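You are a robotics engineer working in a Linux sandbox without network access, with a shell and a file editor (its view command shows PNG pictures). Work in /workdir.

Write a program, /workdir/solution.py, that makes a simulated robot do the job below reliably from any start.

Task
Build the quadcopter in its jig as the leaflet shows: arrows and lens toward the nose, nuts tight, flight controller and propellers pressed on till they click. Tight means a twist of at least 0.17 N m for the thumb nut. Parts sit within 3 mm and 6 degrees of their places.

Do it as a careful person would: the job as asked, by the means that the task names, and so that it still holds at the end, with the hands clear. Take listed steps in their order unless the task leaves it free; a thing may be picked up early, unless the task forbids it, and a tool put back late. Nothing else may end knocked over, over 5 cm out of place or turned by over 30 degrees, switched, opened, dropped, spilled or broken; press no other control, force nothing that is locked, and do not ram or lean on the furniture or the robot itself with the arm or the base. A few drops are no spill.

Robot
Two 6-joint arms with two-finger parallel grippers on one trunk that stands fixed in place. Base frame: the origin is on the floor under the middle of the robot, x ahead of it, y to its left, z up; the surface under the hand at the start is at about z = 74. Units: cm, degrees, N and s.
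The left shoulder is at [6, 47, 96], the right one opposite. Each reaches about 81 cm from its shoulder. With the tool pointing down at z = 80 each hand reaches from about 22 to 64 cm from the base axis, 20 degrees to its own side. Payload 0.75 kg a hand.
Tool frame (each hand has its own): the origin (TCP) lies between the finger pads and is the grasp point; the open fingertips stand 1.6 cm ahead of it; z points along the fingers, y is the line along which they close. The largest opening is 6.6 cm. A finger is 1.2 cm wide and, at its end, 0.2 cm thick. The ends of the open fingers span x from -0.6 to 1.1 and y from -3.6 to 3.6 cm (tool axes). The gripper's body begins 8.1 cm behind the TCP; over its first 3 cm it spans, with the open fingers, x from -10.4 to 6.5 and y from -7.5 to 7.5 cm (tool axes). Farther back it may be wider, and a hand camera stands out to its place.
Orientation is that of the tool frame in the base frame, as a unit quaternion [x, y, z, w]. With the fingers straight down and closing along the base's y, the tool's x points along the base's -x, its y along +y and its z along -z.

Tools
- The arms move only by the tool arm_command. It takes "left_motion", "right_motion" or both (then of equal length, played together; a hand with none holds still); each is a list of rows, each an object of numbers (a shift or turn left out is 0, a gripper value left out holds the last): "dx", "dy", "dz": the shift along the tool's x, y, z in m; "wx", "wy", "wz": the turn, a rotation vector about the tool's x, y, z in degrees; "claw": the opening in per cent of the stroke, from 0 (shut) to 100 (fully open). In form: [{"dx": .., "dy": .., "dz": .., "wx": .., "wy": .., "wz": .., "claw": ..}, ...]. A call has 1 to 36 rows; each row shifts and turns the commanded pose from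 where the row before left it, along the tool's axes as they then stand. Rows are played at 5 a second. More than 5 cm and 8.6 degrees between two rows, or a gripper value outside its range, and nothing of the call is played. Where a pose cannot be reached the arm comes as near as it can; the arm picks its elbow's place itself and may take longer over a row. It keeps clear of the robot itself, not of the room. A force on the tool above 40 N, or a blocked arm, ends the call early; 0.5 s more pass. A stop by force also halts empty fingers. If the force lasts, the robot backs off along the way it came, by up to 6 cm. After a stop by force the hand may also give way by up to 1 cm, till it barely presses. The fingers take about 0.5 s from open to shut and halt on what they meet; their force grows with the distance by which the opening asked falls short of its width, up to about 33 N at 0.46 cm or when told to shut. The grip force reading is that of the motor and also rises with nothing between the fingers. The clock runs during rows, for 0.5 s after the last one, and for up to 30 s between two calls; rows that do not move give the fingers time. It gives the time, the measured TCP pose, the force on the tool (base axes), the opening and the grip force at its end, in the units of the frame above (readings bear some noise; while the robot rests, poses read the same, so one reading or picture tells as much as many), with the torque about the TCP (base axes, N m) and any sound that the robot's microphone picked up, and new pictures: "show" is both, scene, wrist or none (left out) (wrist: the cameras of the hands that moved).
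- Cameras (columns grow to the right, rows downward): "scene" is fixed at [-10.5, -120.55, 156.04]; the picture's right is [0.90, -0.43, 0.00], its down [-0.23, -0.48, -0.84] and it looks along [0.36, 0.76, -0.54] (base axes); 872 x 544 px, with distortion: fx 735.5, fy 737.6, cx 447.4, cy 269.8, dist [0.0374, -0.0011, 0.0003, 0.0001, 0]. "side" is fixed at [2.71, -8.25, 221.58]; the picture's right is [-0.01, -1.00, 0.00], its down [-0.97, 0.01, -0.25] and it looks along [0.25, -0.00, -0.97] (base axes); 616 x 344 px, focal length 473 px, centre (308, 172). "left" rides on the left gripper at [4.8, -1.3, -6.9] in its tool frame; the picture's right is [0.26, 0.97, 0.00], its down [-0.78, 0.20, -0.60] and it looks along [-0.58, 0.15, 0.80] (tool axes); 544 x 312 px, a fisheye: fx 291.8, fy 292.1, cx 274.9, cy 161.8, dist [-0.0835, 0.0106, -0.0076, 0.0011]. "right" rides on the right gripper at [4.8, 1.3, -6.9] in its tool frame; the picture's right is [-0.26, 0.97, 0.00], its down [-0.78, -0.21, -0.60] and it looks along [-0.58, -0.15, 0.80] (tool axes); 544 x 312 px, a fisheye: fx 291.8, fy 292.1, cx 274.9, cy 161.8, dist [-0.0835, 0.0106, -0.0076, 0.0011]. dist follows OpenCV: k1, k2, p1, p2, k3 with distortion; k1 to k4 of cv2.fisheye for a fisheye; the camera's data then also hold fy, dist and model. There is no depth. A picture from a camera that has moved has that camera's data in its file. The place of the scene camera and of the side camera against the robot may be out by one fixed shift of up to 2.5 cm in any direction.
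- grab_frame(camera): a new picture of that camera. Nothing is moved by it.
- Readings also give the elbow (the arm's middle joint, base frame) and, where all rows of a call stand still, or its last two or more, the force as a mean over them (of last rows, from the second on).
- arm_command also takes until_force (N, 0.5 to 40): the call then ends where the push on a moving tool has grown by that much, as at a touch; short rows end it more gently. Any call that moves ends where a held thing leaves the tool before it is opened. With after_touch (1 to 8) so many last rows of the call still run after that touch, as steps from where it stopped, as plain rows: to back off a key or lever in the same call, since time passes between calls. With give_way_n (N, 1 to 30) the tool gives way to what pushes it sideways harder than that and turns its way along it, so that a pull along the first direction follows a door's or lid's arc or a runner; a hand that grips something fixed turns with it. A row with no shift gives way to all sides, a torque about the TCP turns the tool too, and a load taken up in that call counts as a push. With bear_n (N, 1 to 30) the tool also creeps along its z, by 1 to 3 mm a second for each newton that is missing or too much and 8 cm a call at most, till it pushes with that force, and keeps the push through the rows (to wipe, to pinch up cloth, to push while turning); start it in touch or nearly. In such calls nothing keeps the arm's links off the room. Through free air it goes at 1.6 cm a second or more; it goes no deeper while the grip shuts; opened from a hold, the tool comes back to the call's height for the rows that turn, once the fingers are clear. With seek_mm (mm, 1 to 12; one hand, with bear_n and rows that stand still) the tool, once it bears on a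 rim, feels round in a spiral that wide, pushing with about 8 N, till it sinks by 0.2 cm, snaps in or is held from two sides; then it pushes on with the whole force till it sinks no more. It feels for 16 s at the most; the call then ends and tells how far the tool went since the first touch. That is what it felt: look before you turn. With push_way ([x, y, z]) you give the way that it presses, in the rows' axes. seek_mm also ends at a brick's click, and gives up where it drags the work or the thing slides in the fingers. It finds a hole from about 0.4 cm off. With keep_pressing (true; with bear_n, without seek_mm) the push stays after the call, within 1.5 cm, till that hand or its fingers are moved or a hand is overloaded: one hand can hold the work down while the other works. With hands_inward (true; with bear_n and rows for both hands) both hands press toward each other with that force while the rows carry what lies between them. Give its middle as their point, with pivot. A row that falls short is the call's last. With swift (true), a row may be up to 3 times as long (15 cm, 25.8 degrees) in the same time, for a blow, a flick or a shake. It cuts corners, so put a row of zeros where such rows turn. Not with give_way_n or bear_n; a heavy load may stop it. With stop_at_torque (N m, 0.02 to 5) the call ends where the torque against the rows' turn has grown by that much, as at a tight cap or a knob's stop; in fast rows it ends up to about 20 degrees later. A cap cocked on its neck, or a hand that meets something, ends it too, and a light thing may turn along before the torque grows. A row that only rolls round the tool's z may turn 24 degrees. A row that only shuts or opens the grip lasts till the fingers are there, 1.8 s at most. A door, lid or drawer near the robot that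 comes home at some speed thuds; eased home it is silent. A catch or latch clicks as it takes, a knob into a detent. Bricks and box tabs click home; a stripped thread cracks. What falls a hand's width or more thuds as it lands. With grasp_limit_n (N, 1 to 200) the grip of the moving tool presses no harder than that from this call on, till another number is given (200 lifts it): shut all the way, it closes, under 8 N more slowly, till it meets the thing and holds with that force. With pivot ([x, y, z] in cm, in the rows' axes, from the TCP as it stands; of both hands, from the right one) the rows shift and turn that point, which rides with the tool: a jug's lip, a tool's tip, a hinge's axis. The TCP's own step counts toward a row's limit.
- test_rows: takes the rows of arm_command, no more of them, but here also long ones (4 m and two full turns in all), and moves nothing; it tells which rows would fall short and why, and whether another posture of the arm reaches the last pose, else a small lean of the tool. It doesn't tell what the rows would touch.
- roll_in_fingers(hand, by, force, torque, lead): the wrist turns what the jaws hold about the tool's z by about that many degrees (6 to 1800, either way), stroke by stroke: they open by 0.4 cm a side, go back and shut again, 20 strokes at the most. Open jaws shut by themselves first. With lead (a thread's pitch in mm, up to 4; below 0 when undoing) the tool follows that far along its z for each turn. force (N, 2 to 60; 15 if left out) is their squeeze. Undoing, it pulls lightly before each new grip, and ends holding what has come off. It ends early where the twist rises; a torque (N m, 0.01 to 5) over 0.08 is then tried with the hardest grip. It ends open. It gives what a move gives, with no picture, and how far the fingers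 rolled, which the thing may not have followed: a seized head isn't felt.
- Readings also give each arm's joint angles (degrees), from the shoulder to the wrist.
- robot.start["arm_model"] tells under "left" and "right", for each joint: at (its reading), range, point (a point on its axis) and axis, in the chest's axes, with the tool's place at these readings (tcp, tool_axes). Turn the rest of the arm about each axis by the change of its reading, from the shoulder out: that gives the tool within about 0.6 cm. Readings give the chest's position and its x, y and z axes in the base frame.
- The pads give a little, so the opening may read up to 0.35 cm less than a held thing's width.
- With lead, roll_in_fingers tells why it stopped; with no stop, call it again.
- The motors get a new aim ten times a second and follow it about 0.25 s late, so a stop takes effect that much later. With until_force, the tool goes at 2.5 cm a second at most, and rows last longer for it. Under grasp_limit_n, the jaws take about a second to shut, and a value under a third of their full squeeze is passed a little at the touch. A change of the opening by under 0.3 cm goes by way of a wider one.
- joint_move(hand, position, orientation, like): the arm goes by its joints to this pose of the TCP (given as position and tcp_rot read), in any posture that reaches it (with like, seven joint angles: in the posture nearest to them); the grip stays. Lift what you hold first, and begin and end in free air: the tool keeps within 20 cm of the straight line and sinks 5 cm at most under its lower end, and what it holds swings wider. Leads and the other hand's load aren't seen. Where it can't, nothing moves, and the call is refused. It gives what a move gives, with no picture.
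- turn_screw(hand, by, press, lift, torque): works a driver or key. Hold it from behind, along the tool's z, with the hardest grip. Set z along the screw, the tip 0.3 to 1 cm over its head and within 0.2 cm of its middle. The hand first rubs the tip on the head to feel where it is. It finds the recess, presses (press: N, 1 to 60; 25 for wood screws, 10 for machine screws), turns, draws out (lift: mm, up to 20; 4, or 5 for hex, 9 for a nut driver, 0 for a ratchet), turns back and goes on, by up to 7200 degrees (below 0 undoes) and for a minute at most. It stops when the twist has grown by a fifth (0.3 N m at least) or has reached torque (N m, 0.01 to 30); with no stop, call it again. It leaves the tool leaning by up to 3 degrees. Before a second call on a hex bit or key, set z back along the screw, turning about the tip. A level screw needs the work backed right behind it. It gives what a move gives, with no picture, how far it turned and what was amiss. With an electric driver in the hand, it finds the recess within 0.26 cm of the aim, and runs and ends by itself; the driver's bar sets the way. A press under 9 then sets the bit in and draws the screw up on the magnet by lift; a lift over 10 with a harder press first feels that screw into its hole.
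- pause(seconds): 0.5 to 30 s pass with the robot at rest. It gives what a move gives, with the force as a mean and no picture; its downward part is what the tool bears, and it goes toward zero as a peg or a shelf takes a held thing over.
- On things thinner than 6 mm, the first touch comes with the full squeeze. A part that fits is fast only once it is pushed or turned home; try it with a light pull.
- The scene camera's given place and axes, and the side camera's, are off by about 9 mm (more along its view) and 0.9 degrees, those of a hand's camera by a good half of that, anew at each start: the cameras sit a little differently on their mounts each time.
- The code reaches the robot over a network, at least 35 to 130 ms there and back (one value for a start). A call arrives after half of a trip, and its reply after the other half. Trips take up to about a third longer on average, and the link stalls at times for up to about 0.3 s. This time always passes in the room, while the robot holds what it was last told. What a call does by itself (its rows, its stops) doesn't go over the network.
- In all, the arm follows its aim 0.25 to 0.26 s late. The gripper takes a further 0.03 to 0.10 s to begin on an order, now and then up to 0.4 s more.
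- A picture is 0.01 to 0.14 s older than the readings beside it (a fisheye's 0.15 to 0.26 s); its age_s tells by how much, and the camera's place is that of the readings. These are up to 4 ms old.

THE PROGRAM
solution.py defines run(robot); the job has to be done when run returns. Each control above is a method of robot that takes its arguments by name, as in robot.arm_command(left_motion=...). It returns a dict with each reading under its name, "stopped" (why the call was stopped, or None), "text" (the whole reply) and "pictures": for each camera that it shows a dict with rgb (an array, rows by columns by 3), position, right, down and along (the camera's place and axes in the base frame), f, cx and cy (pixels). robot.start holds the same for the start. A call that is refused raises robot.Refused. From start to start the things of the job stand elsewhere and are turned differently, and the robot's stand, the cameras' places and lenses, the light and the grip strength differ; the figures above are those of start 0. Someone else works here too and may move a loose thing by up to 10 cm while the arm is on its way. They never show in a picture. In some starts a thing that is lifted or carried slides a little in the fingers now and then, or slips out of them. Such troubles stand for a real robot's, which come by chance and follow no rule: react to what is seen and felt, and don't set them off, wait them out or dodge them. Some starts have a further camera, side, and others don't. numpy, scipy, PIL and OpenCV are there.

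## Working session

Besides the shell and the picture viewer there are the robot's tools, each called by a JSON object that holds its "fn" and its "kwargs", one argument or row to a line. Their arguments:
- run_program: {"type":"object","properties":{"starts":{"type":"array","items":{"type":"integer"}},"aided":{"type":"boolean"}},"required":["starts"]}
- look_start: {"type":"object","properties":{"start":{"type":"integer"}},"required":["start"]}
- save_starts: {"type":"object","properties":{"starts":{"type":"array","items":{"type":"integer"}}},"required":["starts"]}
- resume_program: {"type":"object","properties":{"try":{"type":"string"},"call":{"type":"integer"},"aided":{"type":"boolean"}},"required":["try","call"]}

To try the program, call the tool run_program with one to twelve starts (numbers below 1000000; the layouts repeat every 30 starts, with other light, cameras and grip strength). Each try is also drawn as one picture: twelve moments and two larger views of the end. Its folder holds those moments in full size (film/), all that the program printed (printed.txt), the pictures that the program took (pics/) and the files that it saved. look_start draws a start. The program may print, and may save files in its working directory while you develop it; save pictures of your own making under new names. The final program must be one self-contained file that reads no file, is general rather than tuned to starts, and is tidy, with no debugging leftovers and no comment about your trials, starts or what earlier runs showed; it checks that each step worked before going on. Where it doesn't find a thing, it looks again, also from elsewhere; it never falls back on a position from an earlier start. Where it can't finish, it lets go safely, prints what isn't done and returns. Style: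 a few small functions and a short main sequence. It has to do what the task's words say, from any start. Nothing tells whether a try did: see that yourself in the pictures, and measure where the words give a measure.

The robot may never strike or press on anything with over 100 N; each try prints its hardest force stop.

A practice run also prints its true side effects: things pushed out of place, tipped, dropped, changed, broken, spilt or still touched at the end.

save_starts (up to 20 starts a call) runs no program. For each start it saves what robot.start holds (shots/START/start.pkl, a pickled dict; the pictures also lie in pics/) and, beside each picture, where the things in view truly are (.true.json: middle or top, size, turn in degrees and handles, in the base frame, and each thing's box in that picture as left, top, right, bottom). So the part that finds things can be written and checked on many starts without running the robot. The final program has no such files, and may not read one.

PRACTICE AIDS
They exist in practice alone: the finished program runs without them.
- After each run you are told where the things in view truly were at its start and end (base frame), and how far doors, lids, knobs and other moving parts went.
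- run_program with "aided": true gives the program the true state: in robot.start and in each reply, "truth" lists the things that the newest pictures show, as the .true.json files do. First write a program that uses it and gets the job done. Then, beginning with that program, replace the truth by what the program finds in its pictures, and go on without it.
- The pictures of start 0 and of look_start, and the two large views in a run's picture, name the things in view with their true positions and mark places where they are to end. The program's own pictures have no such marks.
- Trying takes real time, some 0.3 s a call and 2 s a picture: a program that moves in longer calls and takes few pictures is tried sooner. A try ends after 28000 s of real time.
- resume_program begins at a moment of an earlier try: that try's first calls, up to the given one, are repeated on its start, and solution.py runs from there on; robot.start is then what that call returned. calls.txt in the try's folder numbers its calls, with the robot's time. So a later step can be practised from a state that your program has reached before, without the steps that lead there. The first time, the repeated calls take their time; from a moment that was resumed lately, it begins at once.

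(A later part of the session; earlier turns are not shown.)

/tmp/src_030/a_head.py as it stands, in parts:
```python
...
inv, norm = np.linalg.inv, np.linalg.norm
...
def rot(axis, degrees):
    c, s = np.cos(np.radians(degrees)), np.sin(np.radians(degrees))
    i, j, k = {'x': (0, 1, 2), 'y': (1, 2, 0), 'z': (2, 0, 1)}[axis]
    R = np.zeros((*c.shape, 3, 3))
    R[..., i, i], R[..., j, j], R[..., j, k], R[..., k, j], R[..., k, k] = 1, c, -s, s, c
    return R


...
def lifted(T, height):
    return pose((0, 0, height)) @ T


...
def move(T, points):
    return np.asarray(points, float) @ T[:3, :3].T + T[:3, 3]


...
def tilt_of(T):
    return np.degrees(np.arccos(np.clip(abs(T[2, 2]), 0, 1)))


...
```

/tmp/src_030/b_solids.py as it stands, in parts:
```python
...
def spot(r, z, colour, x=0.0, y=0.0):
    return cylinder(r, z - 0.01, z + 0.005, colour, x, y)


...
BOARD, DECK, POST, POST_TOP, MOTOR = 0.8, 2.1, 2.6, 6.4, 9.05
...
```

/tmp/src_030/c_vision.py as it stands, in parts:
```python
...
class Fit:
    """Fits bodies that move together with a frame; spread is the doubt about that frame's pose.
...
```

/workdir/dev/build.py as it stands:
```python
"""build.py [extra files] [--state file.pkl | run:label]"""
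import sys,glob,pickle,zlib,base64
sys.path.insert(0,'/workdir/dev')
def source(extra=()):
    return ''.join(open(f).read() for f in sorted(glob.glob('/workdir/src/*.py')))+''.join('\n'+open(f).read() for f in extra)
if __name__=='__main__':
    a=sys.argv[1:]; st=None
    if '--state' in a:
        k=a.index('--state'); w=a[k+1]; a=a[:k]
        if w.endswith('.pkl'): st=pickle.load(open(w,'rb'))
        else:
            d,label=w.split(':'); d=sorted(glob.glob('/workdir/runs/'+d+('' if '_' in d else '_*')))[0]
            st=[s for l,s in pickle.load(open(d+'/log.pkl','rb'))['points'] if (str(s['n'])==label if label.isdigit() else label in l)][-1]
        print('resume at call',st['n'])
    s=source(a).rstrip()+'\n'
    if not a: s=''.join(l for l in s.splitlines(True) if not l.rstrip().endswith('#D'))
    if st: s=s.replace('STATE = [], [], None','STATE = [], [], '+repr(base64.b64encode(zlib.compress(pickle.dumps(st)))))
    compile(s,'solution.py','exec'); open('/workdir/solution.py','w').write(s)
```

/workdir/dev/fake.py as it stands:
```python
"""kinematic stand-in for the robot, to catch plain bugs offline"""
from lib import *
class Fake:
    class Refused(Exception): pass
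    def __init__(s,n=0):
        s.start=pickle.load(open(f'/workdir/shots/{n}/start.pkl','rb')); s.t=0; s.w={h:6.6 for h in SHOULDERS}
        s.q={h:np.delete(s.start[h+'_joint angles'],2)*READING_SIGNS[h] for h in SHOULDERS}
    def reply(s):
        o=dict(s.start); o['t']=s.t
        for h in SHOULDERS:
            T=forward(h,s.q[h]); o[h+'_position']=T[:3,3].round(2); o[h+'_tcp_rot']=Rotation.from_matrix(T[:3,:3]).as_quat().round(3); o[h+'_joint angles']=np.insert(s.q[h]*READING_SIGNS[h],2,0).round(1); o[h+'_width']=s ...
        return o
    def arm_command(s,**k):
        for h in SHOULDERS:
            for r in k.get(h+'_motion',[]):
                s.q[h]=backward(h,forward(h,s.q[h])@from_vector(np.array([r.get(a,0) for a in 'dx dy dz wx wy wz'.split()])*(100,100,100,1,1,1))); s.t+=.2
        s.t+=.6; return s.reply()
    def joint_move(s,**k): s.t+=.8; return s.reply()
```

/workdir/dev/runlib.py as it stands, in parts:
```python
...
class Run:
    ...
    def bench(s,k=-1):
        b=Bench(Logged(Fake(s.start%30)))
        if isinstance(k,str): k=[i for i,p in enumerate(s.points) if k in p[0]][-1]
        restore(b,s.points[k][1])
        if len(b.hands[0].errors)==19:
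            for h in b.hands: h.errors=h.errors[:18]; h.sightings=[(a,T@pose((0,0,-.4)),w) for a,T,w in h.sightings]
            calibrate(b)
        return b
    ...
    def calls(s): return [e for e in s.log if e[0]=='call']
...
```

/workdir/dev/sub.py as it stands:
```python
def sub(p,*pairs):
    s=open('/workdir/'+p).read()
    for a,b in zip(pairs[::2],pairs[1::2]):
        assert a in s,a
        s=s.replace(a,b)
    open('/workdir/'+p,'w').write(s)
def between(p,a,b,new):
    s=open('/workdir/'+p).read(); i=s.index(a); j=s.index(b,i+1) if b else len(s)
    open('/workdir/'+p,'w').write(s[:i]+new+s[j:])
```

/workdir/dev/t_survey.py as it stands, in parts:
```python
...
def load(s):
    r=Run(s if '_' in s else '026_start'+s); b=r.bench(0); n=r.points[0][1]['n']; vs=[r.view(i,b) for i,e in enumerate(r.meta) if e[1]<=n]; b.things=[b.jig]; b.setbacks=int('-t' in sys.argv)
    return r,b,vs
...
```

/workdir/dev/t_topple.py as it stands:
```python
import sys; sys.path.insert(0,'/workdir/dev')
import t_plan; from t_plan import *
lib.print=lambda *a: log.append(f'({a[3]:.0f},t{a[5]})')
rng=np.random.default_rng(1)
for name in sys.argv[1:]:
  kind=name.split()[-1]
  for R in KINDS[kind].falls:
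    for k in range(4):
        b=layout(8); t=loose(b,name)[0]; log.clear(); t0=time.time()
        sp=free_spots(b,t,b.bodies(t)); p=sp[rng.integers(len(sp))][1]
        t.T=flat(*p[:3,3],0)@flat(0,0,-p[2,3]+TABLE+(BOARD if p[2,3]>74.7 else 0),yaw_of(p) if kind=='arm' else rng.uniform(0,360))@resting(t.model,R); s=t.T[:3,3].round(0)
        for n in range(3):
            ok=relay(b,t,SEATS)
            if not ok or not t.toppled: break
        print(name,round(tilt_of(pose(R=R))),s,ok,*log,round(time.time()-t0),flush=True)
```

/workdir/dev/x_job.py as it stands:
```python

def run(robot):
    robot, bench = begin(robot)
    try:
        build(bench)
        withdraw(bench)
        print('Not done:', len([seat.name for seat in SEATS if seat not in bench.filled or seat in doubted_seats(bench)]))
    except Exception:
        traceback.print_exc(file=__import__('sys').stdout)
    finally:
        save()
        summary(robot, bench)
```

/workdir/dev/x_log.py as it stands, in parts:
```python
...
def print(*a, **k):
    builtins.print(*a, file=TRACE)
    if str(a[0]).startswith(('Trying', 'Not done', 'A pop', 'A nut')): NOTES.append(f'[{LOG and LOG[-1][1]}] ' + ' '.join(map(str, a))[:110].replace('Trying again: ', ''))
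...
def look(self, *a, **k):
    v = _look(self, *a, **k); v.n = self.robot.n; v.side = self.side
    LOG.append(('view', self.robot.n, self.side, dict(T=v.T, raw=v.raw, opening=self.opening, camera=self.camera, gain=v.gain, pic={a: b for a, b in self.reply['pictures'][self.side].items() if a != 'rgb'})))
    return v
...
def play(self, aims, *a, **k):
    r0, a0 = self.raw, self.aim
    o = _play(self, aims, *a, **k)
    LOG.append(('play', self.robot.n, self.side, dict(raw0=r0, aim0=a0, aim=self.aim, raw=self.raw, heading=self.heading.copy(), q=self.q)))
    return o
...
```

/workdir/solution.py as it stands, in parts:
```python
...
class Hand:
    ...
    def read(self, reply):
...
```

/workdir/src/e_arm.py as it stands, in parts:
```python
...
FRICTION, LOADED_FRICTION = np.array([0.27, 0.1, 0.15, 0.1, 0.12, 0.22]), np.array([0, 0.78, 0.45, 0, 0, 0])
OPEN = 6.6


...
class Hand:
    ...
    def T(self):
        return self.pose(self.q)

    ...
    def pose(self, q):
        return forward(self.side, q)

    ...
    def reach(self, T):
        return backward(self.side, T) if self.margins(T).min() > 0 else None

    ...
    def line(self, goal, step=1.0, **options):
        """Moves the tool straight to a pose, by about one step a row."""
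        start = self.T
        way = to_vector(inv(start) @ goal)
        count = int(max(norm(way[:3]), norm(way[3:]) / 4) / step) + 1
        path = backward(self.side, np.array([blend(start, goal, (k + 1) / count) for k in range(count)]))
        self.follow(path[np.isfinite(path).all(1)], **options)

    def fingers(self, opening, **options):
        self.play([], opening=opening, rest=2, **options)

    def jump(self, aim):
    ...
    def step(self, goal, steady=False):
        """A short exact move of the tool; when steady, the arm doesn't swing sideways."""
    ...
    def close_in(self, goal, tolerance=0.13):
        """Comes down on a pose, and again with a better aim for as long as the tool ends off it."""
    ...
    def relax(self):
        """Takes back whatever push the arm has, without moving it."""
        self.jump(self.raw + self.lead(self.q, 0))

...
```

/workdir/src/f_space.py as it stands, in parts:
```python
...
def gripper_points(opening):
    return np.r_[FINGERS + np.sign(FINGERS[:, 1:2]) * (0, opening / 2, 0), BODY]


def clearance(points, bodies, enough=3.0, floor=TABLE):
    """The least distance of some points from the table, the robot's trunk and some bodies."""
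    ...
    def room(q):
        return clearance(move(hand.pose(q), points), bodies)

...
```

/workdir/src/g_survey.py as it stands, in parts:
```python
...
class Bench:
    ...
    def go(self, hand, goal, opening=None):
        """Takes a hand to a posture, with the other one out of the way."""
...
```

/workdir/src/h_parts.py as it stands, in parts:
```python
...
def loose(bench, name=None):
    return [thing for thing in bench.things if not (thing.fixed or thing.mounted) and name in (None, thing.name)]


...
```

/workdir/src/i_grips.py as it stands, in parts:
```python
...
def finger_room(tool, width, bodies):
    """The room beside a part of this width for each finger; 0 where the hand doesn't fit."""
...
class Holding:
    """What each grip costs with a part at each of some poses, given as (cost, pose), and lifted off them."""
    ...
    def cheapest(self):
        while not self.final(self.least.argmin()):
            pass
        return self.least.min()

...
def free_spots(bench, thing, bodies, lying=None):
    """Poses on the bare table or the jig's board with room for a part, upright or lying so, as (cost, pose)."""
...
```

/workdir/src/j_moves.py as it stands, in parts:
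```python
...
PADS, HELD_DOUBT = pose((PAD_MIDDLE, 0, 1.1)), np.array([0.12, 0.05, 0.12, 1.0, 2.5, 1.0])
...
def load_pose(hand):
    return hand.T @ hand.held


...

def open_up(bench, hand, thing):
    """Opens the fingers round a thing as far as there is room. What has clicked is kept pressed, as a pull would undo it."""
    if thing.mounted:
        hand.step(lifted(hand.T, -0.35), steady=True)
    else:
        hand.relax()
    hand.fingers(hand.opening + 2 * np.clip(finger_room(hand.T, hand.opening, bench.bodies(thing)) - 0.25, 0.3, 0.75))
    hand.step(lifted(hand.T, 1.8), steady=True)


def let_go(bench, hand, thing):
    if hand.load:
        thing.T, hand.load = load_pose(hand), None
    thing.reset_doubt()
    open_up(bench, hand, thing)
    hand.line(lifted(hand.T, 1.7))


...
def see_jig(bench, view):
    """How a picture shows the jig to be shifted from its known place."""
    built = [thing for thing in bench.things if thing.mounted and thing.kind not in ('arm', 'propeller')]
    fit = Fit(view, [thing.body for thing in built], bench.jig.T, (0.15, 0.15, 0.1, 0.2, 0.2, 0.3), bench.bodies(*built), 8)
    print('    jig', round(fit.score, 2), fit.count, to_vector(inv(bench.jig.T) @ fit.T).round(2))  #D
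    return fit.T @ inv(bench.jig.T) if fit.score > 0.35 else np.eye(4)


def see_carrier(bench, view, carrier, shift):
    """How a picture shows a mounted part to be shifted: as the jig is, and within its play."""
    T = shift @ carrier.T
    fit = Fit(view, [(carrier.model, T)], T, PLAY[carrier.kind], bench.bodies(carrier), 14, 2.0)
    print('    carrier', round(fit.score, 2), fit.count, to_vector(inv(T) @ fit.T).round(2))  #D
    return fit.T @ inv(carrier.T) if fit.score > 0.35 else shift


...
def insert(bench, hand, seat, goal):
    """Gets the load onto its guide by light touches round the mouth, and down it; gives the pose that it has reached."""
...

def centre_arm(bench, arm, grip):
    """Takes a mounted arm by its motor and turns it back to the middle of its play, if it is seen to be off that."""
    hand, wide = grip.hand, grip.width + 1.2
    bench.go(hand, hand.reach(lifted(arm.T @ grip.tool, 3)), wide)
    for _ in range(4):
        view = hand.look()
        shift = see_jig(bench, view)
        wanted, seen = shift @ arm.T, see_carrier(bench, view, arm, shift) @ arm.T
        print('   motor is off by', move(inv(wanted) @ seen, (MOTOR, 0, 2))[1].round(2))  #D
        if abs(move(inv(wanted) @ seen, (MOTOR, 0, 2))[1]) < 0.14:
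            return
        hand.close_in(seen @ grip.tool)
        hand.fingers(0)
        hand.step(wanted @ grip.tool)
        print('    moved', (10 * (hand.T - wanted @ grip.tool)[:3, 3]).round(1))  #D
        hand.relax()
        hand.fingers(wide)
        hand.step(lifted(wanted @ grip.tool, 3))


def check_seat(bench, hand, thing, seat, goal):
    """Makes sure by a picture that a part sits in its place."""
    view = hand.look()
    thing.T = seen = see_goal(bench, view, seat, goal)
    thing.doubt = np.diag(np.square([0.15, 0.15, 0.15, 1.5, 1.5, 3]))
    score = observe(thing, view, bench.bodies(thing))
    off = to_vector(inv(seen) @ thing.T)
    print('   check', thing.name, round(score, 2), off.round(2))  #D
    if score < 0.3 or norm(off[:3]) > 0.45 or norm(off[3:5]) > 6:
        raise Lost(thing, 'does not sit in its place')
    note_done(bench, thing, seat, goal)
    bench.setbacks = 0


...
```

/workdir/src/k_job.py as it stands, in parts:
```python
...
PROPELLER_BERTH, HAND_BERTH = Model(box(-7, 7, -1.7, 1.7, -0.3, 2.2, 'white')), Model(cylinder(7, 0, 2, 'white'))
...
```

```bash
cd /workdir; sed -n 220,231p runs/032_start128/trace.txt | cut -c1-160; cat > dev/x_test.py <<'E'

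# experiment: let arms swing in the fingers, and drop parts so that they topple
_mount, SWUNG = mount, []
def mount(bench, hand, seat, goal):
    if hand.load.kind == 'arm' and len(SWUNG) <= len(bench.filled) and len(SWUNG) < 2:
        SWUNG.append(1)
        bench.go(hand, hand.reach(lifted(goal, (12, 8)[len(SWUNG) - 1]) @ inv(hand.held)))
        try:
            for n in (3, 2, 1.4, 1):
                hand.play([], opening=0, rest=4, grasp_limit_n=n)
                v = hand.look(); T = v.T @ inv(hand.camera)
                s = Fit(v, [(hand.load.model, T @ hand.held)], T @ PADS, HELD_DOUBT, bench.bodies(hand.load), 12, 2.0).score
                print('  LOOSEN', n, hand.opening, s, hand.reply[hand.side + '_grasp_force'])
                if s < 0.4: break
        finally:
            hand.play([], opening=0, rest=2, grasp_limit_n=200)
    return _mount(bench, hand, seat, goal)

_mount2, DROPPED = mount, set()
def mount(bench, hand, seat, goal):
    thing = hand.load
    if (thing.kind in ('spacer', 'nut') or (thing.kind == 'arm' and len(bench.filled) == 2)) and thing.kind not in DROPPED:
        DROPPED.add(thing.kind)
        bodies = bench.bodies(thing)
        spots = Holding([hand.grip], [(c + 3 * (T[2, 3] > 74.5) + abs(T[0, 3] - 45) / 5, T) for c, T in free_spots(bench, thing, [*bodies, *((HAND_BERTH, pose(o.T[:3, 3])) for o in loose(bench) if o is not thing)])] or free_spots(bench, thing, bodies), 8, bodies)
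        spots.cheapest(); spot = spots.poses[spots.costs.argmin()]
        tool = lifted(spot, 3.5 if thing.kind != 'arm' else 2.5) @ inv(hand.held)
        ways = (('y', 50), ('y', -50), ('x', 45), ('x', -45), ('y', 35), ('y', -35), ('y', 0)) if thing.kind != 'arm' else (('x', 50), ('x', -50), ('x', 42), ('x', -42), ('x', 35), ('x', -35), ('x', 0))
        qs = [hand.reach(tool @ pose(R=rot(a, d))) for a, d in ways]
        qs = [q for q in qs if q is not None and clearance(move(hand.pose(q), gripper_points(3)), bodies) > 1]
        bench.go(hand, qs[0]); print('  DROP', thing.name, spot[:2, 3], round(tilt_of(load_pose(hand))))
        hand.play([], opening=hand.opening + 1, rest=2); hand.line(lifted(hand.T, 4)); hand.fingers(0)
    return _mount2(bench, hand, seat, goal)
E
python3 dev/build.py dev/x_log.py dev/x_job.py; timeout 550 python3 dev/t_topple.py spacer 'silver arm' nut 2>&1 | cut -c1-150
```

```text
  relay flight controller [26.6 13.3] -11.1 left 1 [28.  8. 74.  0.  0.  0.]
    see flight controller 0.74 [ 0.07  0.06 -0.03  0.19 -0.    0.07]
    see flight controller 0.71 [-0.    0.01 -0.02  0.03 -0.18  0.02]
    miss [-0.7  0.9 -0.5]
    see flight controller 0.63 [-0.02  0.02 -0.   -0.37 -0.2   0.01]
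    opening 4.96 held [ 0.06 -0.03  0.05 -0.46 -0.44 -0.16]
    load [0.7, 0.76] 0 [ 0.02  0.02 -0.01  0.13  0.18 -0.02]
    load [0.8, 0.8] 0 [ 0.  0. -0.  0.  0. -0.]
    lower 0.20 [ 0.4 -0.4 -0.4] [-1.0, 2.2, 2.5]
    lower -0.15 [ 0.7 -0.6  1.1] [-0.5, 1.3, 7.2]
    lower -0.40 [ 0.7 -0.7  3.6] [-4.1, 5.9, 9.3]
    see flight controller 0.81 [ 0.01 -0.04 -0.01  0.19 -0.    0.3 ]
spacer 90 [ 42. -24.  75.] True (10,t38) 3
spacer 90 [ 58. -28.  75.] False 17
spacer 90 [ 64. -24.  75.] True (26,t15) (10,t43) 35
spacer 90 [36.  0. 75.] True (13,t38) 5
silver arm 88 [66. 26. 75.] True (26,t14) (8,t53) 2
silver arm 88 [56. 28. 75.] True (9,t45) 1
silver arm 88 [64.  8. 75.] True (29,t30) (8,t53) 2
silver arm 88 [40. 34. 75.] True (9,t45) 1
silver arm 88 [64.  8. 75.] False 1
silver arm 88 [ 40. -20.  75.] True (11,t46) 1
silver arm 88 [ 56. -10.  75.] False 1
silver arm 88 [ 32. -28.  75.] True (11,t45) 1
nut 48 [56.  6. 75.] True (5,t25) 3
nut 48 [ 42. -14.  74.] True (1,t48) 3
nut 48 [ 36. -26.  74.] True (2,t41) 3
nut 48 [ 58. -18.  74.] True (1,t48) 3
nut 90 [36. 12. 76.] True (18,t40) (7,t51) 43
nut 90 [66. 10. 75.] False 1
nut 90 [ 56. -14.  75.] True (8,t44) 2
nut 90 [64. 10. 75.] True (10,t45) 2
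nut 0 [54. 26. 76.] False 10
nut 0 [ 46. -26.  76.] True (32,t47) (7,t51) 16
nut 0 [58. 38. 76.] True (30,t47) (7,t51) 13
nut 0 [32. 14. 76.] False 15
```

```bash
cd /workdir; python3 dev/build.py dev/x_log.py dev/x_test.py dev/x_job.py && python3 -c "import ast;ast.parse(open('solution.py').read())"
```

```text
(no output)
```

{"fn": "run_program", "kwargs": {
  "starts": [128,131]
}}

```text
start 128: the program ran to its end; ended at 2379 s after 1842 calls; force stops 0; side effects: none; picture: runs/033_start128/film.png
truly, at the start (base frame, cm): orange motor arm middle [43.0, 47.0, 75.8], turned -64.0 degrees; silver motor arm middle [33.0, 46.2, 75.8], turned -111.0 degrees; orange motor arm middle [56.6, 47.8, 75.8], turned -71.0 degrees; silver motor arm middle [26.8, 28.1, 75.8], turned -88.0 degrees; power board middle [35.5, -10.4, 74.8], turned 54.0 degrees; nose camera middle [40.2, -29.4, 75.4], turned 49.0 degrees; red spacer middle [32.2, -23.1, 75.3], turned 32.0 degrees; red spacer middle [32.7, -19.1, 75.3], turned -37.0 degrees; red spacer middle [64.8, -17.3, 75.3], turned -54.0 degrees; red spacer middle [64.1, -7.4, 75.3], turned -166.0 degrees; top plate middle [37.2, -41.4, 74.7], turned 178.0 degrees; orange propeller middle [50.4, 22.1, 74.9], turned 66.0 degrees; white propeller middle [53.7, -22.2, 74.9], turned 16.0 degrees; orange propeller middle [71.6, -25.7, 74.9], turned 12.0 degrees; white propeller middle [54.7, 34.6, 74.9], turned 83.0 degrees; flight controller middle [26.8, 13.4, 74.6], turned -106.0 degrees
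truly, at the end (base frame, cm): orange motor arm middle [51.4, 1.7, 77.1], turned -45.0 degrees; silver motor arm middle [51.3, 12.5, 77.1], turned 47.0 degrees; orange motor arm middle [40.6, 12.4, 77.1], turned 135.0 degrees; silver motor arm middle [40.6, 1.6, 77.1], turned -135.0 degrees; power board middle [46.9, 7.0, 77.4], turned -89.0 degrees; nose camera middle [40.3, 7.0, 77.5], turned -90.0 degrees; red spacer middle [43.4, 4.4, 78.1], turned -50.0 degrees; red spacer middle [48.6, 4.4, 78.1], turned -133.0 degrees; red spacer middle [48.6, 9.6, 78.1], turned -54.0 degrees; red spacer middle [43.4, 9.6, 78.1], turned -180.0 degrees; top plate middle [46.0, 7.0, 80.1], turned -89.0 degrees; orange propeller middle [37.0, 16.0, 79.5], turned -45.0 degrees; white propeller middle [37.0, -2.0, 79.5], turned -136.0 degrees; orange propeller middle [55.0, -1.9, 79.5], turned 135.0 degrees; white propeller middle [54.7, 16.2, 79.5], turned 46.0 degrees; flight controller middle [46.0, 7.0, 78.4], turned -90.0 degrees
[183] the silver arm has swung in the fingers; [266] the orange arm has swung in the fingers; [344] a orange arm slipped out; [616] a spacer slipped out; [825] a nut slipped out; [848] a nut is not under the fingers; [1842] Not done: 0 | filled 20 cpu 217 rss 350

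start 131: the program ran to its end; ended at 2617 s after 2102 calls; force stops 0; side effects: none; picture: runs/033_start131/film.png
truly, at the start (base frame, cm): orange motor arm middle [51.6, 19.0, 75.8], turned -82.0 degrees; silver motor arm middle [30.4, 23.3, 76.3], turned 57.0 degrees; orange motor arm middle [46.4, 42.2, 75.8], turned -138.0 degrees; silver motor arm middle [31.7, 36.1, 75.8], turned -11.0 degrees; power board middle [34.8, -22.6, 74.8], turned 127.0 degrees; nose camera middle [31.1, -2.3, 75.4], turned 3.0 degrees; red spacer middle [27.2, -8.5, 75.3], turned 165.0 degrees; red spacer middle [58.1, -30.0, 75.3], turned 92.0 degrees; red spacer middle [65.2, -18.6, 75.3], turned -11.0 degrees; red spacer middle [38.8, -31.6, 75.3], turned -67.0 degrees; top plate middle [33.0, -45.9, 74.7], turned -134.0 degrees; orange propeller middle [58.4, 29.8, 74.9], turned -179.0 degrees; white propeller middle [53.4, -23.6, 74.9], turned 0.0 degrees; orange propeller middle [46.8, -28.7, 74.9], turned -159.0 degrees; white propeller middle [35.5, 11.3, 74.9], turned 85.0 degrees; flight controller middle [60.4, -40.2, 74.6], turned 159.0 degrees
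truly, at the end (base frame, cm): orange motor arm middle [51.4, -8.4, 77.1], turned -45.0 degrees; silver motor arm middle [51.4, 2.4, 77.1], turned 46.0 degrees; orange motor arm middle [40.6, 2.3, 77.1], turned 136.0 degrees; silver motor arm middle [40.6, -8.4, 77.1], turned -135.0 degrees; power board middle [46.9, -3.1, 77.4], turned -90.0 degrees; nose camera middle [40.3, -3.1, 77.5], turned -90.0 degrees; red spacer middle [43.4, -5.7, 78.1], turned -161.0 degrees; red spacer middle [43.4, -0.5, 78.1], turned 24.0 degrees; red spacer middle [48.6, -0.5, 78.1], turned 9.0 degrees; red spacer middle [48.6, -5.6, 78.1], turned 111.0 degrees; top plate middle [46.1, -3.1, 80.1], turned 90.0 degrees; orange propeller middle [37.0, 5.8, 79.5], turned 136.0 degrees; white propeller middle [37.0, -11.9, 79.5], turned -136.0 degrees; orange propeller middle [55.0, -12.0, 79.5], turned 134.0 degrees; white propeller middle [54.9, 6.0, 79.5], turned -134.0 degrees; flight controller middle [46.0, -3.1, 78.4], turned -90.0 degrees
[191] the orange arm has swung in the fingers; [228] a orange arm slipped out; [296] the orange arm has swung in the fingers; [402] a silver arm slipped out; [555] a power board is not under the fingers; [686] a spacer slipped out; [912] a nut slipped out; pop; again; pop; again; pop; again; [2102] Not done: 0 | filled 20 cpu 240 rss 354
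```

```bash
cd /workdir; for s in 128 131; do echo == $s; awk '/centre /{f=1} f' runs/033_start$s/trace.txt | grep -v -E "^    (see|load|opening)" | cut -c1-130 | awk '/lower/{if(!p)next} {print}' | head -120; done
```

```text
== 128
  centre silver arm left 0 -105
    jig 0.64 1006 [-0.02 -0.    0.05 -0.03 -0.04 -0.18]
    carrier 0.53 591 [-0.07  0.11 -0.01  0.    0.05  0.79]
   motor is off by 0.24
    miss [ 0.1 -0.3  0. ]
    moved [-1.8  1.2 -1. ]
    jig 0.67 982 [-0.01  0.02  0.06 -0.    0.01 -0.12]
    carrier 0.51 580 [-0.06  0.1  -0.   -0.04  0.04  0.54]
   motor is off by 0.19
    miss [ 0.5 -0.5  0.6]
    moved [-1.6  0.7 -0.4]
    jig 0.67 987 [-0.01 -0.01  0.05  0.01 -0.01 -0.1 ]
    carrier 0.51 580 [-0.06  0.09 -0.    0.03 -0.01  0.65]
   motor is off by 0.19
    miss [0.2 0.2 0.2]
    moved [-1.3  1.  -0.8]
    jig 0.67 981 [-0.01 -0.01  0.06  0.02  0.01 -0.09]
    carrier 0.51 581 [-0.06  0.08 -0.01 -0.03  0.02  0.65]
   motor is off by 0.18
    miss [ 0.7 -0.2  0.7]
    moved [-0.9  0.5  0.3]
  centre orange arm left 0 -150
    jig 0.81 583 [ 0.04  0.02  0.01 -0.07  0.1   0.09]
    carrier 0.43 514 [-0.06  0.06 -0.02  0.03  0.1  -1.3 ]
   motor is off by -0.14
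    miss [ 0.6 -1.   0.1]
    moved [ 0.8 -0.2 -0.7]
    jig 0.78 565 [ 0.02 -0.02  0.05  0.09 -0.01 -0.03]
    carrier 0.45 530 [-0.07  0.1   0.    0.03  0.05 -0.84]
   motor is off by -0.04
  centre silver arm right 0 -150
    jig 0.84 165 [-0.01 -0.04  0.02  0.01  0.01  0.02]
    carrier 0.6 426 [-0.01  0.   -0.03  0.22  0.11 -0.23]
   motor is off by -0.04
  centre orange arm right 24 105
    jig 0.71 993 [-0.06 -0.08 -0.04 -0.01 -0.07  0.16]
    carrier 0.42 460 [-0.1  -0.01 -0.02 -0.19  0.09  0.46]
   motor is off by 0.07
  mount white propeller [ 53.4 -22.4] 0.0 right 0 [ -9.   -9.    4.6   0.    0.  -45. ]
    miss [-0.   0.6  0.4]
[1691] t=2194 picked white propeller
    jig 0.73 724 [-0.02 -0.06  0.02  0.12 -0.02  0.1 ]
    carrier 0.52 375 [-0.07  0.02 -0.03 -0.02  0.05 -0.21]
    jig 0.71 687 [-0.01 -0.03 -0.01  0.12 -0.03  0.11]
    carrier 0.58 381 [-0.06  0.02 -0.04 -0.04  0.07 -0.19]
    jig 0.69 715 [-0.04 -0.06  0.    0.13 -0.03  0.13]
    carrier 0.53 394 [-0.08  0.03 -0.05 -0.01  0.08 -0.28]
   mouth lies deeper by 0.04
    HEARD snap
   attempt 0 offset [-0.2 -0.1] depth 0.98
    jig 0.73 661 [ 0.   -0.03  0.02  0.09 -0.03  0.08]
    carrier 0.6 371 [-0.07  0.02 -0.03  0.01  0.05 -0.28]
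   check white propeller 0.87 [-0.02 -0.03 -0.02  0.12  0.27 -0.25]
[1711] t=2219 ready 17
  mount orange propeller [28. -4.] 0.0 left 0 [-9.   9.   4.6  0.   0.  45. ]
    miss [0.5 0.6 0.5]
[1724] t=2240 picked orange propeller
    jig 0.68 665 [-0.01  0.03  0.01 -0.09 -0.01 -0.06]
    carrier 0.55 318 [-0.03 -0.03 -0.   -0.03  0.06 -0.06]
    jig 0.68 702 [-0.03  0.03  0.01 -0.08 -0.03 -0.05]
    carrier 0.53 349 [-0.05 -0.03 -0.01 -0.01  0.01 -0.08]
    jig 0.67 695 [-0.01  0.01  0.01 -0.09 -0.01 -0.05]
    carrier 0.5 353 [-0.04 -0.02 -0.01 -0.03  0.02 -0.07]
   mouth lies deeper by 0.09
   attempt 0 offset [-0.7 -0.1] depth 0.11
    HEARD snap
   attempt 1 offset [-0.9  0.1] depth 0.97
    jig 0.68 683 [-0.04  0.03  0.03 -0.08  0.02 -0.06]
    carrier 0.51 349 [-0.04 -0.03 -0.01 -0.06  0.06  0.1 ]
   check orange propeller 0.69 [ 0.11  0.01 -0.15  0.33  0.2  -0.01]
[1746] t=2264 ready 18
  mount white propeller [54.6 34.4] 0.6 left 0 [  9.    9.    4.6   0.    0.  135. ]
    miss [0.1 0.5 0. ]
[1757] t=2277 picked white propeller
    jig 0.66 624 [ 0.01  0.02  0.04 -0.01 -0.02 -0.01]
    carrier 0.51 332 [-0.08  0.03 -0.03 -0.06  0.02  1.63]
    jig 0.64 613 [ 0.01  0.01  0.01 -0.03 -0.02  0.01]
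    carrier 0.51 353 [-0.1   0.01 -0.05 -0.02  0.07  1.69]
    jig 0.62 631 [ 0.    0.    0.04 -0.01 -0.01  0.02]
    carrier 0.53 353 [-0.1   0.02 -0.06 -0.02  0.09  1.49]
   mouth lies deeper by -0.0
    HEARD snap
   attempt 0 offset [-0.3 -0.1] depth 0.95
    jig 0.67 654 [ 0.03  0.01  0.02  0.01 -0.02 -0.04]
    carrier 0.48 345 [-0.08  0.04 -0.03 -0.08  0.04  1.61]
   check white propeller 0.82 [-0.   -0.02  0.03  0.19 -0.09 -0.03]
[1777] t=2297 ready 19
  relay orange propeller [ 71.3 -26. ] 22.2 right 30 [ 38. -10.  74.   0.   0. 165.]
    miss [ 0.2 -0.7  1.1]
[1801] t=2330 ready 19
  mount orange propeller [38.2 -9.5] 4.1 right 24 [   9.    -9.     4.6   -0.    -0.  -135. ]
    miss [-0.6 -0.4 -0.6]
[1812] t=2344 picked orange propeller
    jig 0.65 610 [ 0.02 -0.01  0.04  0.02 -0.03  0.03]
    carrier 0.58 460 [-0.04  0.04  0.    0.15  0.06 -0.1 ]
    jig 0.65 621 [ 0.03 -0.01  0.02 -0.01 -0.01  0.03]
    carrier 0.61 448 [-0.05  0.03  0.01  0.13  0.03 -0.05]
    jig 0.65 637 [ 0.02 -0.01  0.03 -0.01 -0.02  0.05]
    carrier 0.61 441 [-0.05  0.03  0.    0.17  0.03  0.06]
   mouth lies deeper by 0.1
   attempt 0 offset [0.4 0.2] depth -0.0
    HEARD snap
   attempt 1 offset [0.1 0.4] depth 1.0
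    jig 0.68 510 [ 0.02  0.01  0.04 -0.05 -0.06  0.04]
    carrier 0.63 325 [-0.04  0.07 -0.02 -0.03  0.11  0.02]
   check orange propeller 0.77 [-0.03  0.01 -0.11 -0.43  0.15 -0.08]
[1835] t=2368 ready 20
Not done: 0
== 131
  centre orange arm left 0 -165
    jig 0.87 223 [0.01 0.02 0.04 0.   0.06 0.1 ]
    carrier 0.42 395 [-0.06  0.12 -0.05  0.11  0.23  0.28]
   motor is off by 0.16
    miss [ 0.6 -0.6  1.2]
    moved [-0.1 -1.7 -0.7]
    jig 0.85 261 [-0.02 -0.02  0.05 -0.01  0.07  0.01]
    carrier 0.41 396 [-0.03  0.1  -0.04  0.02  0.19 -0.02]
   motor is off by 0.1
  centre orange arm right 7 60
    jig 0.83 604 [-0.06 -0.01  0.04 -0.05  0.01 -0.05]
    carrier 0.45 373 [-0.03 -0.06 -0.03 -0.02  0.07  0.19]
   motor is off by -0.03
  centre silver arm left 19 -105
    jig 0.61 921 [-0.02  0.    0.09  0.11 -0.03 -0.21]
    carrier 0.6 443 [-0.05  0.02  0.01  0.22  0.03  0.75]
   motor is off by 0.13
  centre silver arm right 0 -150
    jig 0.8 156 [-0.05  0.06  0.04 -0.03  0.06  0.05]
    carrier 0.61 375 [-0.06 -0.01 -0.02  0.09  0.02 -0.93]
   motor is off by -0.16
    miss [0.5 0.6 0.7]
    moved [ 0.5  1.1 -0.1]
    jig 0.82 160 [-0.03  0.04  0.05 -0.04  0.04 -0.  ]
    carrier 0.59 368 [-0.04  0.1  -0.01  0.34  0.09 -0.67]
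   motor is off by -0.01
  mount white propeller [ 53.3 -24.5] 0.0 right 0 [ -9.   -9.    4.6   0.    0.  -45. ]
    miss [ 0.4 -0.7 -0.2]
[1922] t=2418 picked white propeller
    jig 0.57 633 [0.07 0.03 0.01 0.09 0.15 0.06]
    carrier 0.53 375 [-0.04  0.01 -0.02 -0.05  0.08 -0.33]
    jig 0.6 615 [ 0.02  0.04  0.06  0.15  0.16 -0.07]
    carrier 0.55 390 [-0.08  0.03 -0.06 -0.08  0.11 -0.1 ]
    jig 0.61 597 [ 0.04  0.02  0.05  0.16  0.14 -0.08]
    carrier 0.54 392 [-0.09  0.03 -0.07 -0.1   0.12 -0.1 ]
   mouth lies deeper by -0.01
    HEARD snap
   attempt 0 offset [-0.6 -0.5] depth 0.95
    jig 0.59 593 [ 0.05  0.06  0.06  0.09  0.18 -0.07]
    carrier 0.58 362 [-0.08  0.04 -0.06 -0.04  0.12 -0.29]
   check white propeller 0.84 [-0.03 -0.04  0.01 -0.11  0.04 -0.06]
[1942] t=2441 ready 17
  mount orange propeller [59.1 28.9] 0.0 left 0 [-9.   9.   4.6  0.   0.  45. ]
    miss [-0.4  0.3 -1.3]
[1955] t=2459 picked orange propeller
    jig 0.62 575 [ 0.   -0.04  0.07 -0.04  0.07  0.  ]
    carrier 0.44 366 [-0.08 -0.01 -0.03  0.02  0.06  0.8 ]
    jig 0.62 552 [ 0.02 -0.01  0.05 -0.05  0.08 -0.02]
    carrier 0.48 374 [-0.1  -0.02 -0.05  0.    0.09  0.91]
    jig 0.61 547 [-0.01 -0.04  0.06 -0.03  0.08 -0.02]
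    carrier 0.49 379 [-0.11 -0.02 -0.04 -0.03  0.07  0.91]
   mouth lies deeper by 0.09
    HEARD snap
   attempt 0 offset [0.2 0.7] depth 1.01
    jig 0.64 539 [ 0.02 -0.04  0.05 -0.02  0.09  0.  ]
    carrier 0.48 382 [-0.08 -0.   -0.03 -0.01  0.09  0.84]
   check orange propeller 0.66 [ 0.07 -0.02 -0.16  0.15  0.22  0.19]
[1975] t=2478 ready 18
  mount orange propeller [ 46.5 -29.6] 1.3 right 7 [ 9.  -9.   4.6  0.   0.  45. ]
    miss [ 1.4 -0.1  0.2]
    miss [-0.1 -0.1  0.3]
[1990] t=2497 picked orange propeller
    jig 0.62 531 [ 0.08  0.03  0.01 -0.02  0.06 -0.04]
    carrier 0.5 380 [-0.02  0.09 -0.03  0.01  0.09 -0.23]
    jig 0.57 508 [ 0.07  0.04  0.03 -0.05  0.05 -0.17]
    carrier 0.5 429 [-0.02  0.08 -0.03  0.    0.11 -0.19]
    jig 0.58 510 [ 0.05  0.01  0.03 -0.04  0.02 -0.11]
    carrier 0.53 408 [-0.05  0.08 -0.05 -0.04  0.15  0.02]
   mouth lies deeper by 0.05
    HEARD snap
   attempt 0 offset [-0.3  0.3] depth 0.92
    HEARD pop
    jig 0.67 493 [ 0.06 -0.    0.03 -0.04  0.02 -0.04]
    carrier 0.52 379 [-0.03  0.09 -0.05  0.02  0.12 -0.34]
   check orange propeller 0.68 [-0.   -0.01 -0.06  0.51 -0.14  0.19]
[2010] t=2518 ready 19
  again orange propeller right 7
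    miss [-0.7 -0.  -0.8]
    HEARD snap
    HEARD pop
    jig 0.68 514 [ 0.05  0.    0.02 -0.07  0.02 -0.06]
    carrier 0.53 381 [-0.05  0.08 -0.05 -0.01  0.12 -0.24]
   check orange propeller 0.64 [ 0.06 -0.02  0.02  0.3  -0.24 -0.8 ]
[2027] t=2534 ready 19
  again orange propeller right 7
    miss [ 0.3 -0.3  0.4]
    HEARD snap
    HEARD pop
    jig 0.7 505 [ 0.03 -0.02  0.03 -0.07  0.03 -0.03]
    carrier 0.53 386 [-0.05  0.09 -0.05  0.02  0.13 -0.37]
   check orange propeller 0.68 [ 0.01 -0.01 -0.07  0.32 -0.11 -0.62]
[2042] t=2548 ready 19
  again orange propeller right 7
    miss [0.9 0.5 0.1]
    HEARD snap
    jig 0.69 505 [ 0.04  0.02  0.03 -0.05  0.04 -0.06]
    carrier 0.52 390 [-0.03  0.09 -0.05  0.05  0.16 -0.37]
   check orange propeller 0.69 [ 0.02 -0.   -0.05  0.32 -0.27 -0.52]
[2059] t=2564 ready 19
  mount white propeller [34.  11.9] 3.6 left 19 [  9.    9.    4.6   0.    0.  -45. ]
    miss [-1.2  0.4 -0.3]
[2072] t=2583 picked white propeller
    jig 0.63 441 [ 0.07 -0.08  0.    0.24  0.06  0.05]
    carrier 0.55 360 [-0.09 -0.02 -0.02  0.03  0.05  1.01]
    jig 0.6 450 [ 0.05 -0.07  0.05  0.2   0.05  0.08]
    carrier 0.58 399 [-0.09 -0.03 -0.02 -0.    0.08  0.94]
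    jig 0.6 439 [ 0.09 -0.08  0.06  0.17  0.05  0.03]
    carrier 0.53 409 [-0.08 -0.01 -0.01  0.01  0.06  0.95]
   mouth lies deeper by -0.02
   attempt 0 offset [0.3 0.6] depth 0.02
   attempt 1 offset [0.  0.8] depth 0.91
    HEARD snap
    jig 0.7 378 [ 0.11 -0.08  0.05  0.22  0.07  0.1 ]
    carrier 0.61 195 [-0.1   0.05 -0.02 -0.08 -0.04  0.34]
   check white propeller 0.8 [-0.04  0.01  0.01 -0.13  0.14  0.64]
[2095] t=2607 ready 20
Not done: 0
```

```bash
cd /workdir; cat > /tmp/d2.py <<'E'
import sys; sys.path.insert(0,'/workdir/dev')
from runlib import *
r=Run('033_start131')
for e in r.calls():
    if 1998<=e[1]<=2059:
        o=e[4]; s='right'
        print(e[1],e[2][:5],np.round(o[s+'_position'],2),o[s+'_width'],np.round(o[s+'_contact_force'],1),np.round(o[s+'_wrist_torque'],2),o.get('heard') or '')
E
python3 /tmp/d2.py; grep -l pop runs/0[23]*/printed.txt | while read f; do echo $f $(grep -o "pop" $f | wc -l); done
```

```text
1998 joint [ 55.06 -11.49  82.2 ] 1.49 [1.  0.6 2. ] [-0.08  0.02 -0.07] 
1999 arm_c [ 54.94 -11.56  81.97] 1.49 [-5.2 -3.3  1.4] [ 0.   -0.07  0.  ] 
2000 joint [ 54.66 -11.27  82.48] 1.49 [11.2  7.4 -2.4] [0.01 0.02 0.07] 
2001 joint [ 54.77 -11.12  81.71] 1.49 [3.6 4.1 8.6] [-0.07  0.12 -0.11] 
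2002 joint [ 55.11 -11.5   82.86] 1.49 [-3.5 -2.1 -2.5] [ 0.08 -0.02 -0.1 ] 
2003 joint [ 55.16 -11.5   81.6 ] 1.49 [1.5 0.8 5.8] [-0.16  0.07 -0.05] 
2004 joint [ 55.08 -11.61  80.92] 1.49 [-8.6 -6.   1.2] [ 0.05 -0.01  0.05] 
2005 joint [ 55.14 -11.57  80.79] 1.49 [-1.2 -0.1  5.9] [0.05 0.12 0.04] snap
2006 joint [ 55.12 -11.57  80.75] 1.49 [-5.6 -3.6  6.8] [0.04 0.14 0.04] 
2007 arm_c [ 55.13 -11.52  80.71] 3.0 [ 6.9  4.7 -0.2] [-0.11  0.04 -0.02] pop
2008 joint [ 55.07 -11.55  82.48] 3.0 [-0.4  0.4 -4.2] [-0.01 -0.03 -0.02] 
2009 arm_c [ 55.02 -11.61  84.08] 3.0 [ 0.3 -0.1 -4.3] [ 0.03 -0.09 -0.04] 
2010 arm_c [ 55.03 -11.6   84.12] 3.0 [ 0.9  0.2 -4.3] [ 0.02 -0.07 -0.01] 
2011 arm_c [ 54.52 -12.21  86.92] 6.6 [12.   9.5 -1.1] [-0.05  0.04 -0.09] 
2012 joint [ 54.5  -12.28  86.87] 6.6 [ 9.   6.1 -1.8] [ 0.02 -0.07 -0.03] 
2013 arm_c [ 54.5  -12.28  86.88] 6.6 [ 9.2  7.2 -1.9] [ 0.03 -0.09 -0.08] 
2014 arm_c [ 55.09 -11.71  82.8 ] 3.31 [-8.6 -6.8  0.3] [-0.09  0.01 -0.04] 
2015 arm_c [ 55.11 -11.71  82.68] 3.31 [-12.2  -8.8   1.3] [-0.09  0.02 -0.05] 
2016 joint [ 55.12 -11.6   81.59] 3.31 [13.6  9.5 -2. ] [-0.06  0.01 -0.06] 
2017 joint [ 55.04 -11.62  80.68] 3.31 [-3.4 -3.1  1.3] [ 0.01 -0.08 -0.07] 
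2018 arm_c [ 54.95 -11.65  80.54] 3.31 [-4.5 -2.1  2.5] [-0.05 -0.01 -0.07] 
2019 arm_c [ 54.99 -11.69  80.52] 1.49 [-5.4 -3.9  1.8] [ 0.06 -0.05 -0.02] snap
2020 joint [ 55.03 -11.68  80.49] 1.49 [ 4.7  3.8 11.2] [-0.25  0.22  0.  ] 
2021 joint [ 55.05 -11.67  80.48] 1.49 [ 2.3  0.8 13.5] [-0.2   0.29  0.02] 
2022 joint [ 55.07 -11.66  80.49] 1.49 [-4.1 -1.9 14.1] [-0.3   0.2   0.07] 
2023 joint [ 55.08 -11.65  80.5 ] 1.49 [-5.4 -4.3 10.9] [-0.14  0.06  0.04] 
2024 arm_c [ 55.08 -11.62  80.65] 3.0 [-0.6 -0.5  0.1] [-0.11  0.02 -0.02] pop
2025 joint [ 55.06 -11.64  82.33] 3.0 [-0.1 -0.6 -2. ] [-0.05 -0.05  0.03] 
2026 arm_c [ 54.95 -11.7   83.98] 3.0 [-0.7  0.1 -3.5] [-0.02 -0.11  0.02] 
2027 arm_c [ 54.96 -11.7   84.02] 3.0 [ 0.4 -0.3 -3.9] [-0.01 -0.1  -0.01] 
2028 arm_c [ 54.46 -12.11  86.9 ] 6.6 [11.9  7.9 -0.4] [ 0.11 -0.04  0.07] 
2029 joint [ 54.24 -12.26  86.89] 6.6 [-3.6 -2.5 -3.5] [ 0.07 -0.03  0.06] 
2030 arm_c [ 54.24 -12.25  86.91] 6.6 [-3.7 -2.4 -3. ] [ 0.09 -0.03  0.08] 
2031 arm_c [ 55.02 -11.58  82.7 ] 3.31 [-10.8  -7.8   0. ] [-0.06  0.05  0.1 ] 
2032 arm_c [ 55.09 -11.52  82.69] 3.31 [-5.4 -4.8  1.4] [-0.11  0.05  0.09] 
2033 joint [ 55.12 -11.66  81.63] 3.31 [-4.  -1.6  1.6] [ 0.02 -0.09 -0.07] 
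2034 joint [ 55.16 -11.61  80.9 ] 3.31 [2.1 0.7 2.3] [-0.01  0.08  0.03] 
2035 arm_c [ 55.14 -11.59  80.79] 3.31 [2.3 0.7 1.7] [-0.04  0.05  0.07] 
2036 arm_c [ 55.03 -11.66  80.67] 1.49 [-7.  -5.9  2. ] [ 0.08 -0.04  0.05] 
2037 joint [ 55.08 -11.62  80.54] 1.49 [3.8 2.3 8.4] [-0.08  0.23 -0.01] snap
2038 joint [ 55.08 -11.62  80.54] 1.49 [-1.8 -1.2  8.1] [-0.1   0.12  0.01] 
2039 arm_c [ 55.1  -11.57  80.51] 3.0 [ 7.6  5.3 -0.6] [-0.06  0.02 -0.02] pop
2040 joint [ 55.12 -11.61  82.21] 3.0 [-1.5 -0.3 -3.3] [-0.02 -0.02  0.01] 
2041 arm_c [ 55.02 -11.67  83.81] 3.0 [ 0.5  0.6 -3.6] [-0.03 -0.08  0.  ] 
2042 arm_c [ 55.03 -11.67  83.85] 3.0 [ 0.2  0.9 -3.3] [ 0.   -0.13 -0.05] 
2043 arm_c [ 54.55 -12.04  87.08] 6.6 [12.   8.9  0.1] [ 0.08 -0.03 -0.09] 
2044 joint [ 54.45 -12.06  86.99] 6.6 [ 6.   5.  -0.8] [ 0.12 -0.05 -0.05] 
2045 arm_c [ 54.45 -12.06  87.01] 6.6 [ 7.7  6.1 -1. ] [ 0.07 -0.03 -0.08] 
2046 arm_c [ 54.98 -11.62  82.65] 3.31 [-11.4  -7.5   0.6] [-0.11  0.04  0.13] 
2047 arm_c [ 55.   -11.62  82.65] 3.31 [-10.3  -6.6   0.9] [-0.12 -0.02  0.07] 
2048 joint [ 55.11 -11.61  81.65] 3.31 [1.3 1.9 2.9] [-0.06  0.04 -0.11] 
2049 joint [ 55.18 -11.55  80.77] 3.31 [1.9 1.2 3.2] [ 0.02  0.1  -0.11] 
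2050 arm_c [ 55.06 -11.62  80.57] 3.31 [3.2 1.7 2.1] [-0.02  0.1  -0.07] 
2051 arm_c [ 55.09 -11.62  80.55] 1.49 [2.8 2.5 5.2] [-0.04  0.12 -0.07] snap
2052 joint [ 55.11 -11.61  80.53] 1.49 [ 5.7  3.1 11.4] [-0.14  0.3  -0.01] 
2053 joint [ 55.13 -11.6   80.55] 1.49 [-9.1 -6.2 10.3] [-0.18  0.05  0.01] 
2054 joint [ 55.15 -11.59  80.54] 1.49 [-10.8  -8.9  13.5] [-0.3   0.24  0.  ] 
2055 joint [ 55.14 -11.59  80.56] 1.49 [-10.8  -8.1   5.8] [ 0.   -0.19  0.  ] 
2056 arm_c [ 55.17 -11.53  80.51] 3.0 [6.3 6.  0.6] [-0.11  0.05 -0.02] 
2057 joint [ 55.12 -11.56  82.26] 3.0 [-0.3  0.4 -3.3] [-0.03 -0.08  0.03] 
2058 arm_c [ 55.02 -11.6   83.87] 3.0 [ 0.2 -0.6 -4.4] [ 0.04 -0.09  0.02] 
2059 arm_c [ 55.02 -11.6   83.91] 3.0 [ 0.4 -0.3 -3.9] [ 0.03 -0.12  0.04] 
runs/030_start116/printed.txt 2
runs/033_start131/printed.txt 3
```

```bash
cd /workdir; grep -h LOOSEN runs/033_start*/trace.txt; python3 - <<'E'
import sys; sys.path.insert(0,'/workdir/dev')
from sub import *
sub('src/e_arm.py','''    def fingers(self, opening, **options):
        self.play([], opening=opening, rest=2, **options)
''','''    def fingers(self, opening, squeeze=200):
        self.play([], opening=opening, rest=2, grasp_limit_n=squeeze)
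''')
between('src/j_moves.py','def open_up(','def let_go(','''def open_up(bench, hand, thing):
    """Opens the fingers round a thing as far as there is room. A pull would undo a click, so there the grip goes slack first."""
    if thing.mounted:
        hand.step(lifted(hand.T, -0.35), steady=True)
        hand.fingers(0, SLACK_GRIP)
        print('    slack', hand.T[2, 3].round(2), hand.opening, hand.reply[f'{hand.side}_contact_force'], hand.reply[f'{hand.side}_grasp_force'])  #D
    else:
        hand.relax()
    gap = np.clip(finger_room(hand.T, hand.opening, bench.bodies(thing)) - 0.25, 0.3, 0.75)
    hand.fingers(hand.opening + 2 * gap, SLACK_GRIP if thing.mounted else FULL_GRIP)
    hand.step(lifted(hand.T, 1.8), steady=True)


''')
sub('src/e_arm.py','squeeze=200','squeeze=FULL_GRIP','OPEN = 6.6\n','OPEN, FULL_GRIP, SLACK_GRIP = 6.6, 200, 2\n')
between('src/j_moves.py','def centre_arm(','def check_seat(','''def nudge(hand, goal, way):
    """Moves the tool a little along one way to a goal, with an aim ever farther ahead while it sticks."""
    aim = goal
    for _ in range(4):
        hand.step(aim)
        miss = (goal - hand.T)[:3, 3] @ way
        print('    nudge', round(10 * miss, 1), hand.reply[f'{hand.side}_contact_force'])  #D
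        if abs(miss) < 0.06:
            break
        aim = pose(np.clip(miss, -0.2, 0.2) * way) @ aim
    hand.relax()


def centre_arm(bench, arm, grip):
    """Takes a mounted arm by its motor and turns it back to the middle of its play, if it is seen to be off that."""
    hand, wide = grip.hand, grip.width + 1.2
    bench.go(hand, hand.reach(lifted(arm.T @ grip.tool, 3)), wide)
    for _ in range(4):
        view = hand.look()
        shift = see_jig(bench, view)
        wanted, seen = shift @ arm.T, see_carrier(bench, view, arm, shift) @ arm.T
        print('   motor is off by', move(inv(wanted) @ seen, (MOTOR, 0, 2))[1].round(2))  #D
        if abs(move(inv(wanted) @ seen, (MOTOR, 0, 2))[1]) < 0.12:
            return
        hand.close_in(seen @ grip.tool)
        hand.fingers(0)
        nudge(hand, wanted @ grip.tool, wanted[:3, 1])
        hand.fingers(wide)
        hand.step(lifted(wanted @ grip.tool, 3))


''')
E
grep -n "fingers(" src/*.py | grep -v fingers_model
```

```text
  LOOSEN 3 1.39 0.19810550023228427 4.6
  LOOSEN 3 1.39 0.6217614065361416 5.4
  LOOSEN 2 1.39 0.32494566236109723 3.8
  LOOSEN 3 1.39 0.19351587570248738 4.6
  LOOSEN 3 1.39 0.0761422510023141 3.0
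src/e_arm.py:186:    def fingers(self, opening, squeeze=FULL_GRIP):
src/j_moves.py:67:    hand.fingers(0)
src/j_moves.py:70:        hand.fingers(grip.width + 2 * room)
src/j_moves.py:138:        hand.fingers(0, SLACK_GRIP)
src/j_moves.py:143:    hand.fingers(hand.opening + 2 * gap, SLACK_GRIP if thing.mounted else FULL_GRIP)
src/j_moves.py:313:    hand.fingers(0)
src/j_moves.py:384:        hand.fingers(0)
src/j_moves.py:386:        hand.fingers(wide)
src/k_job.py:182:            hand.fingers(hand.opening + 0.7)
```

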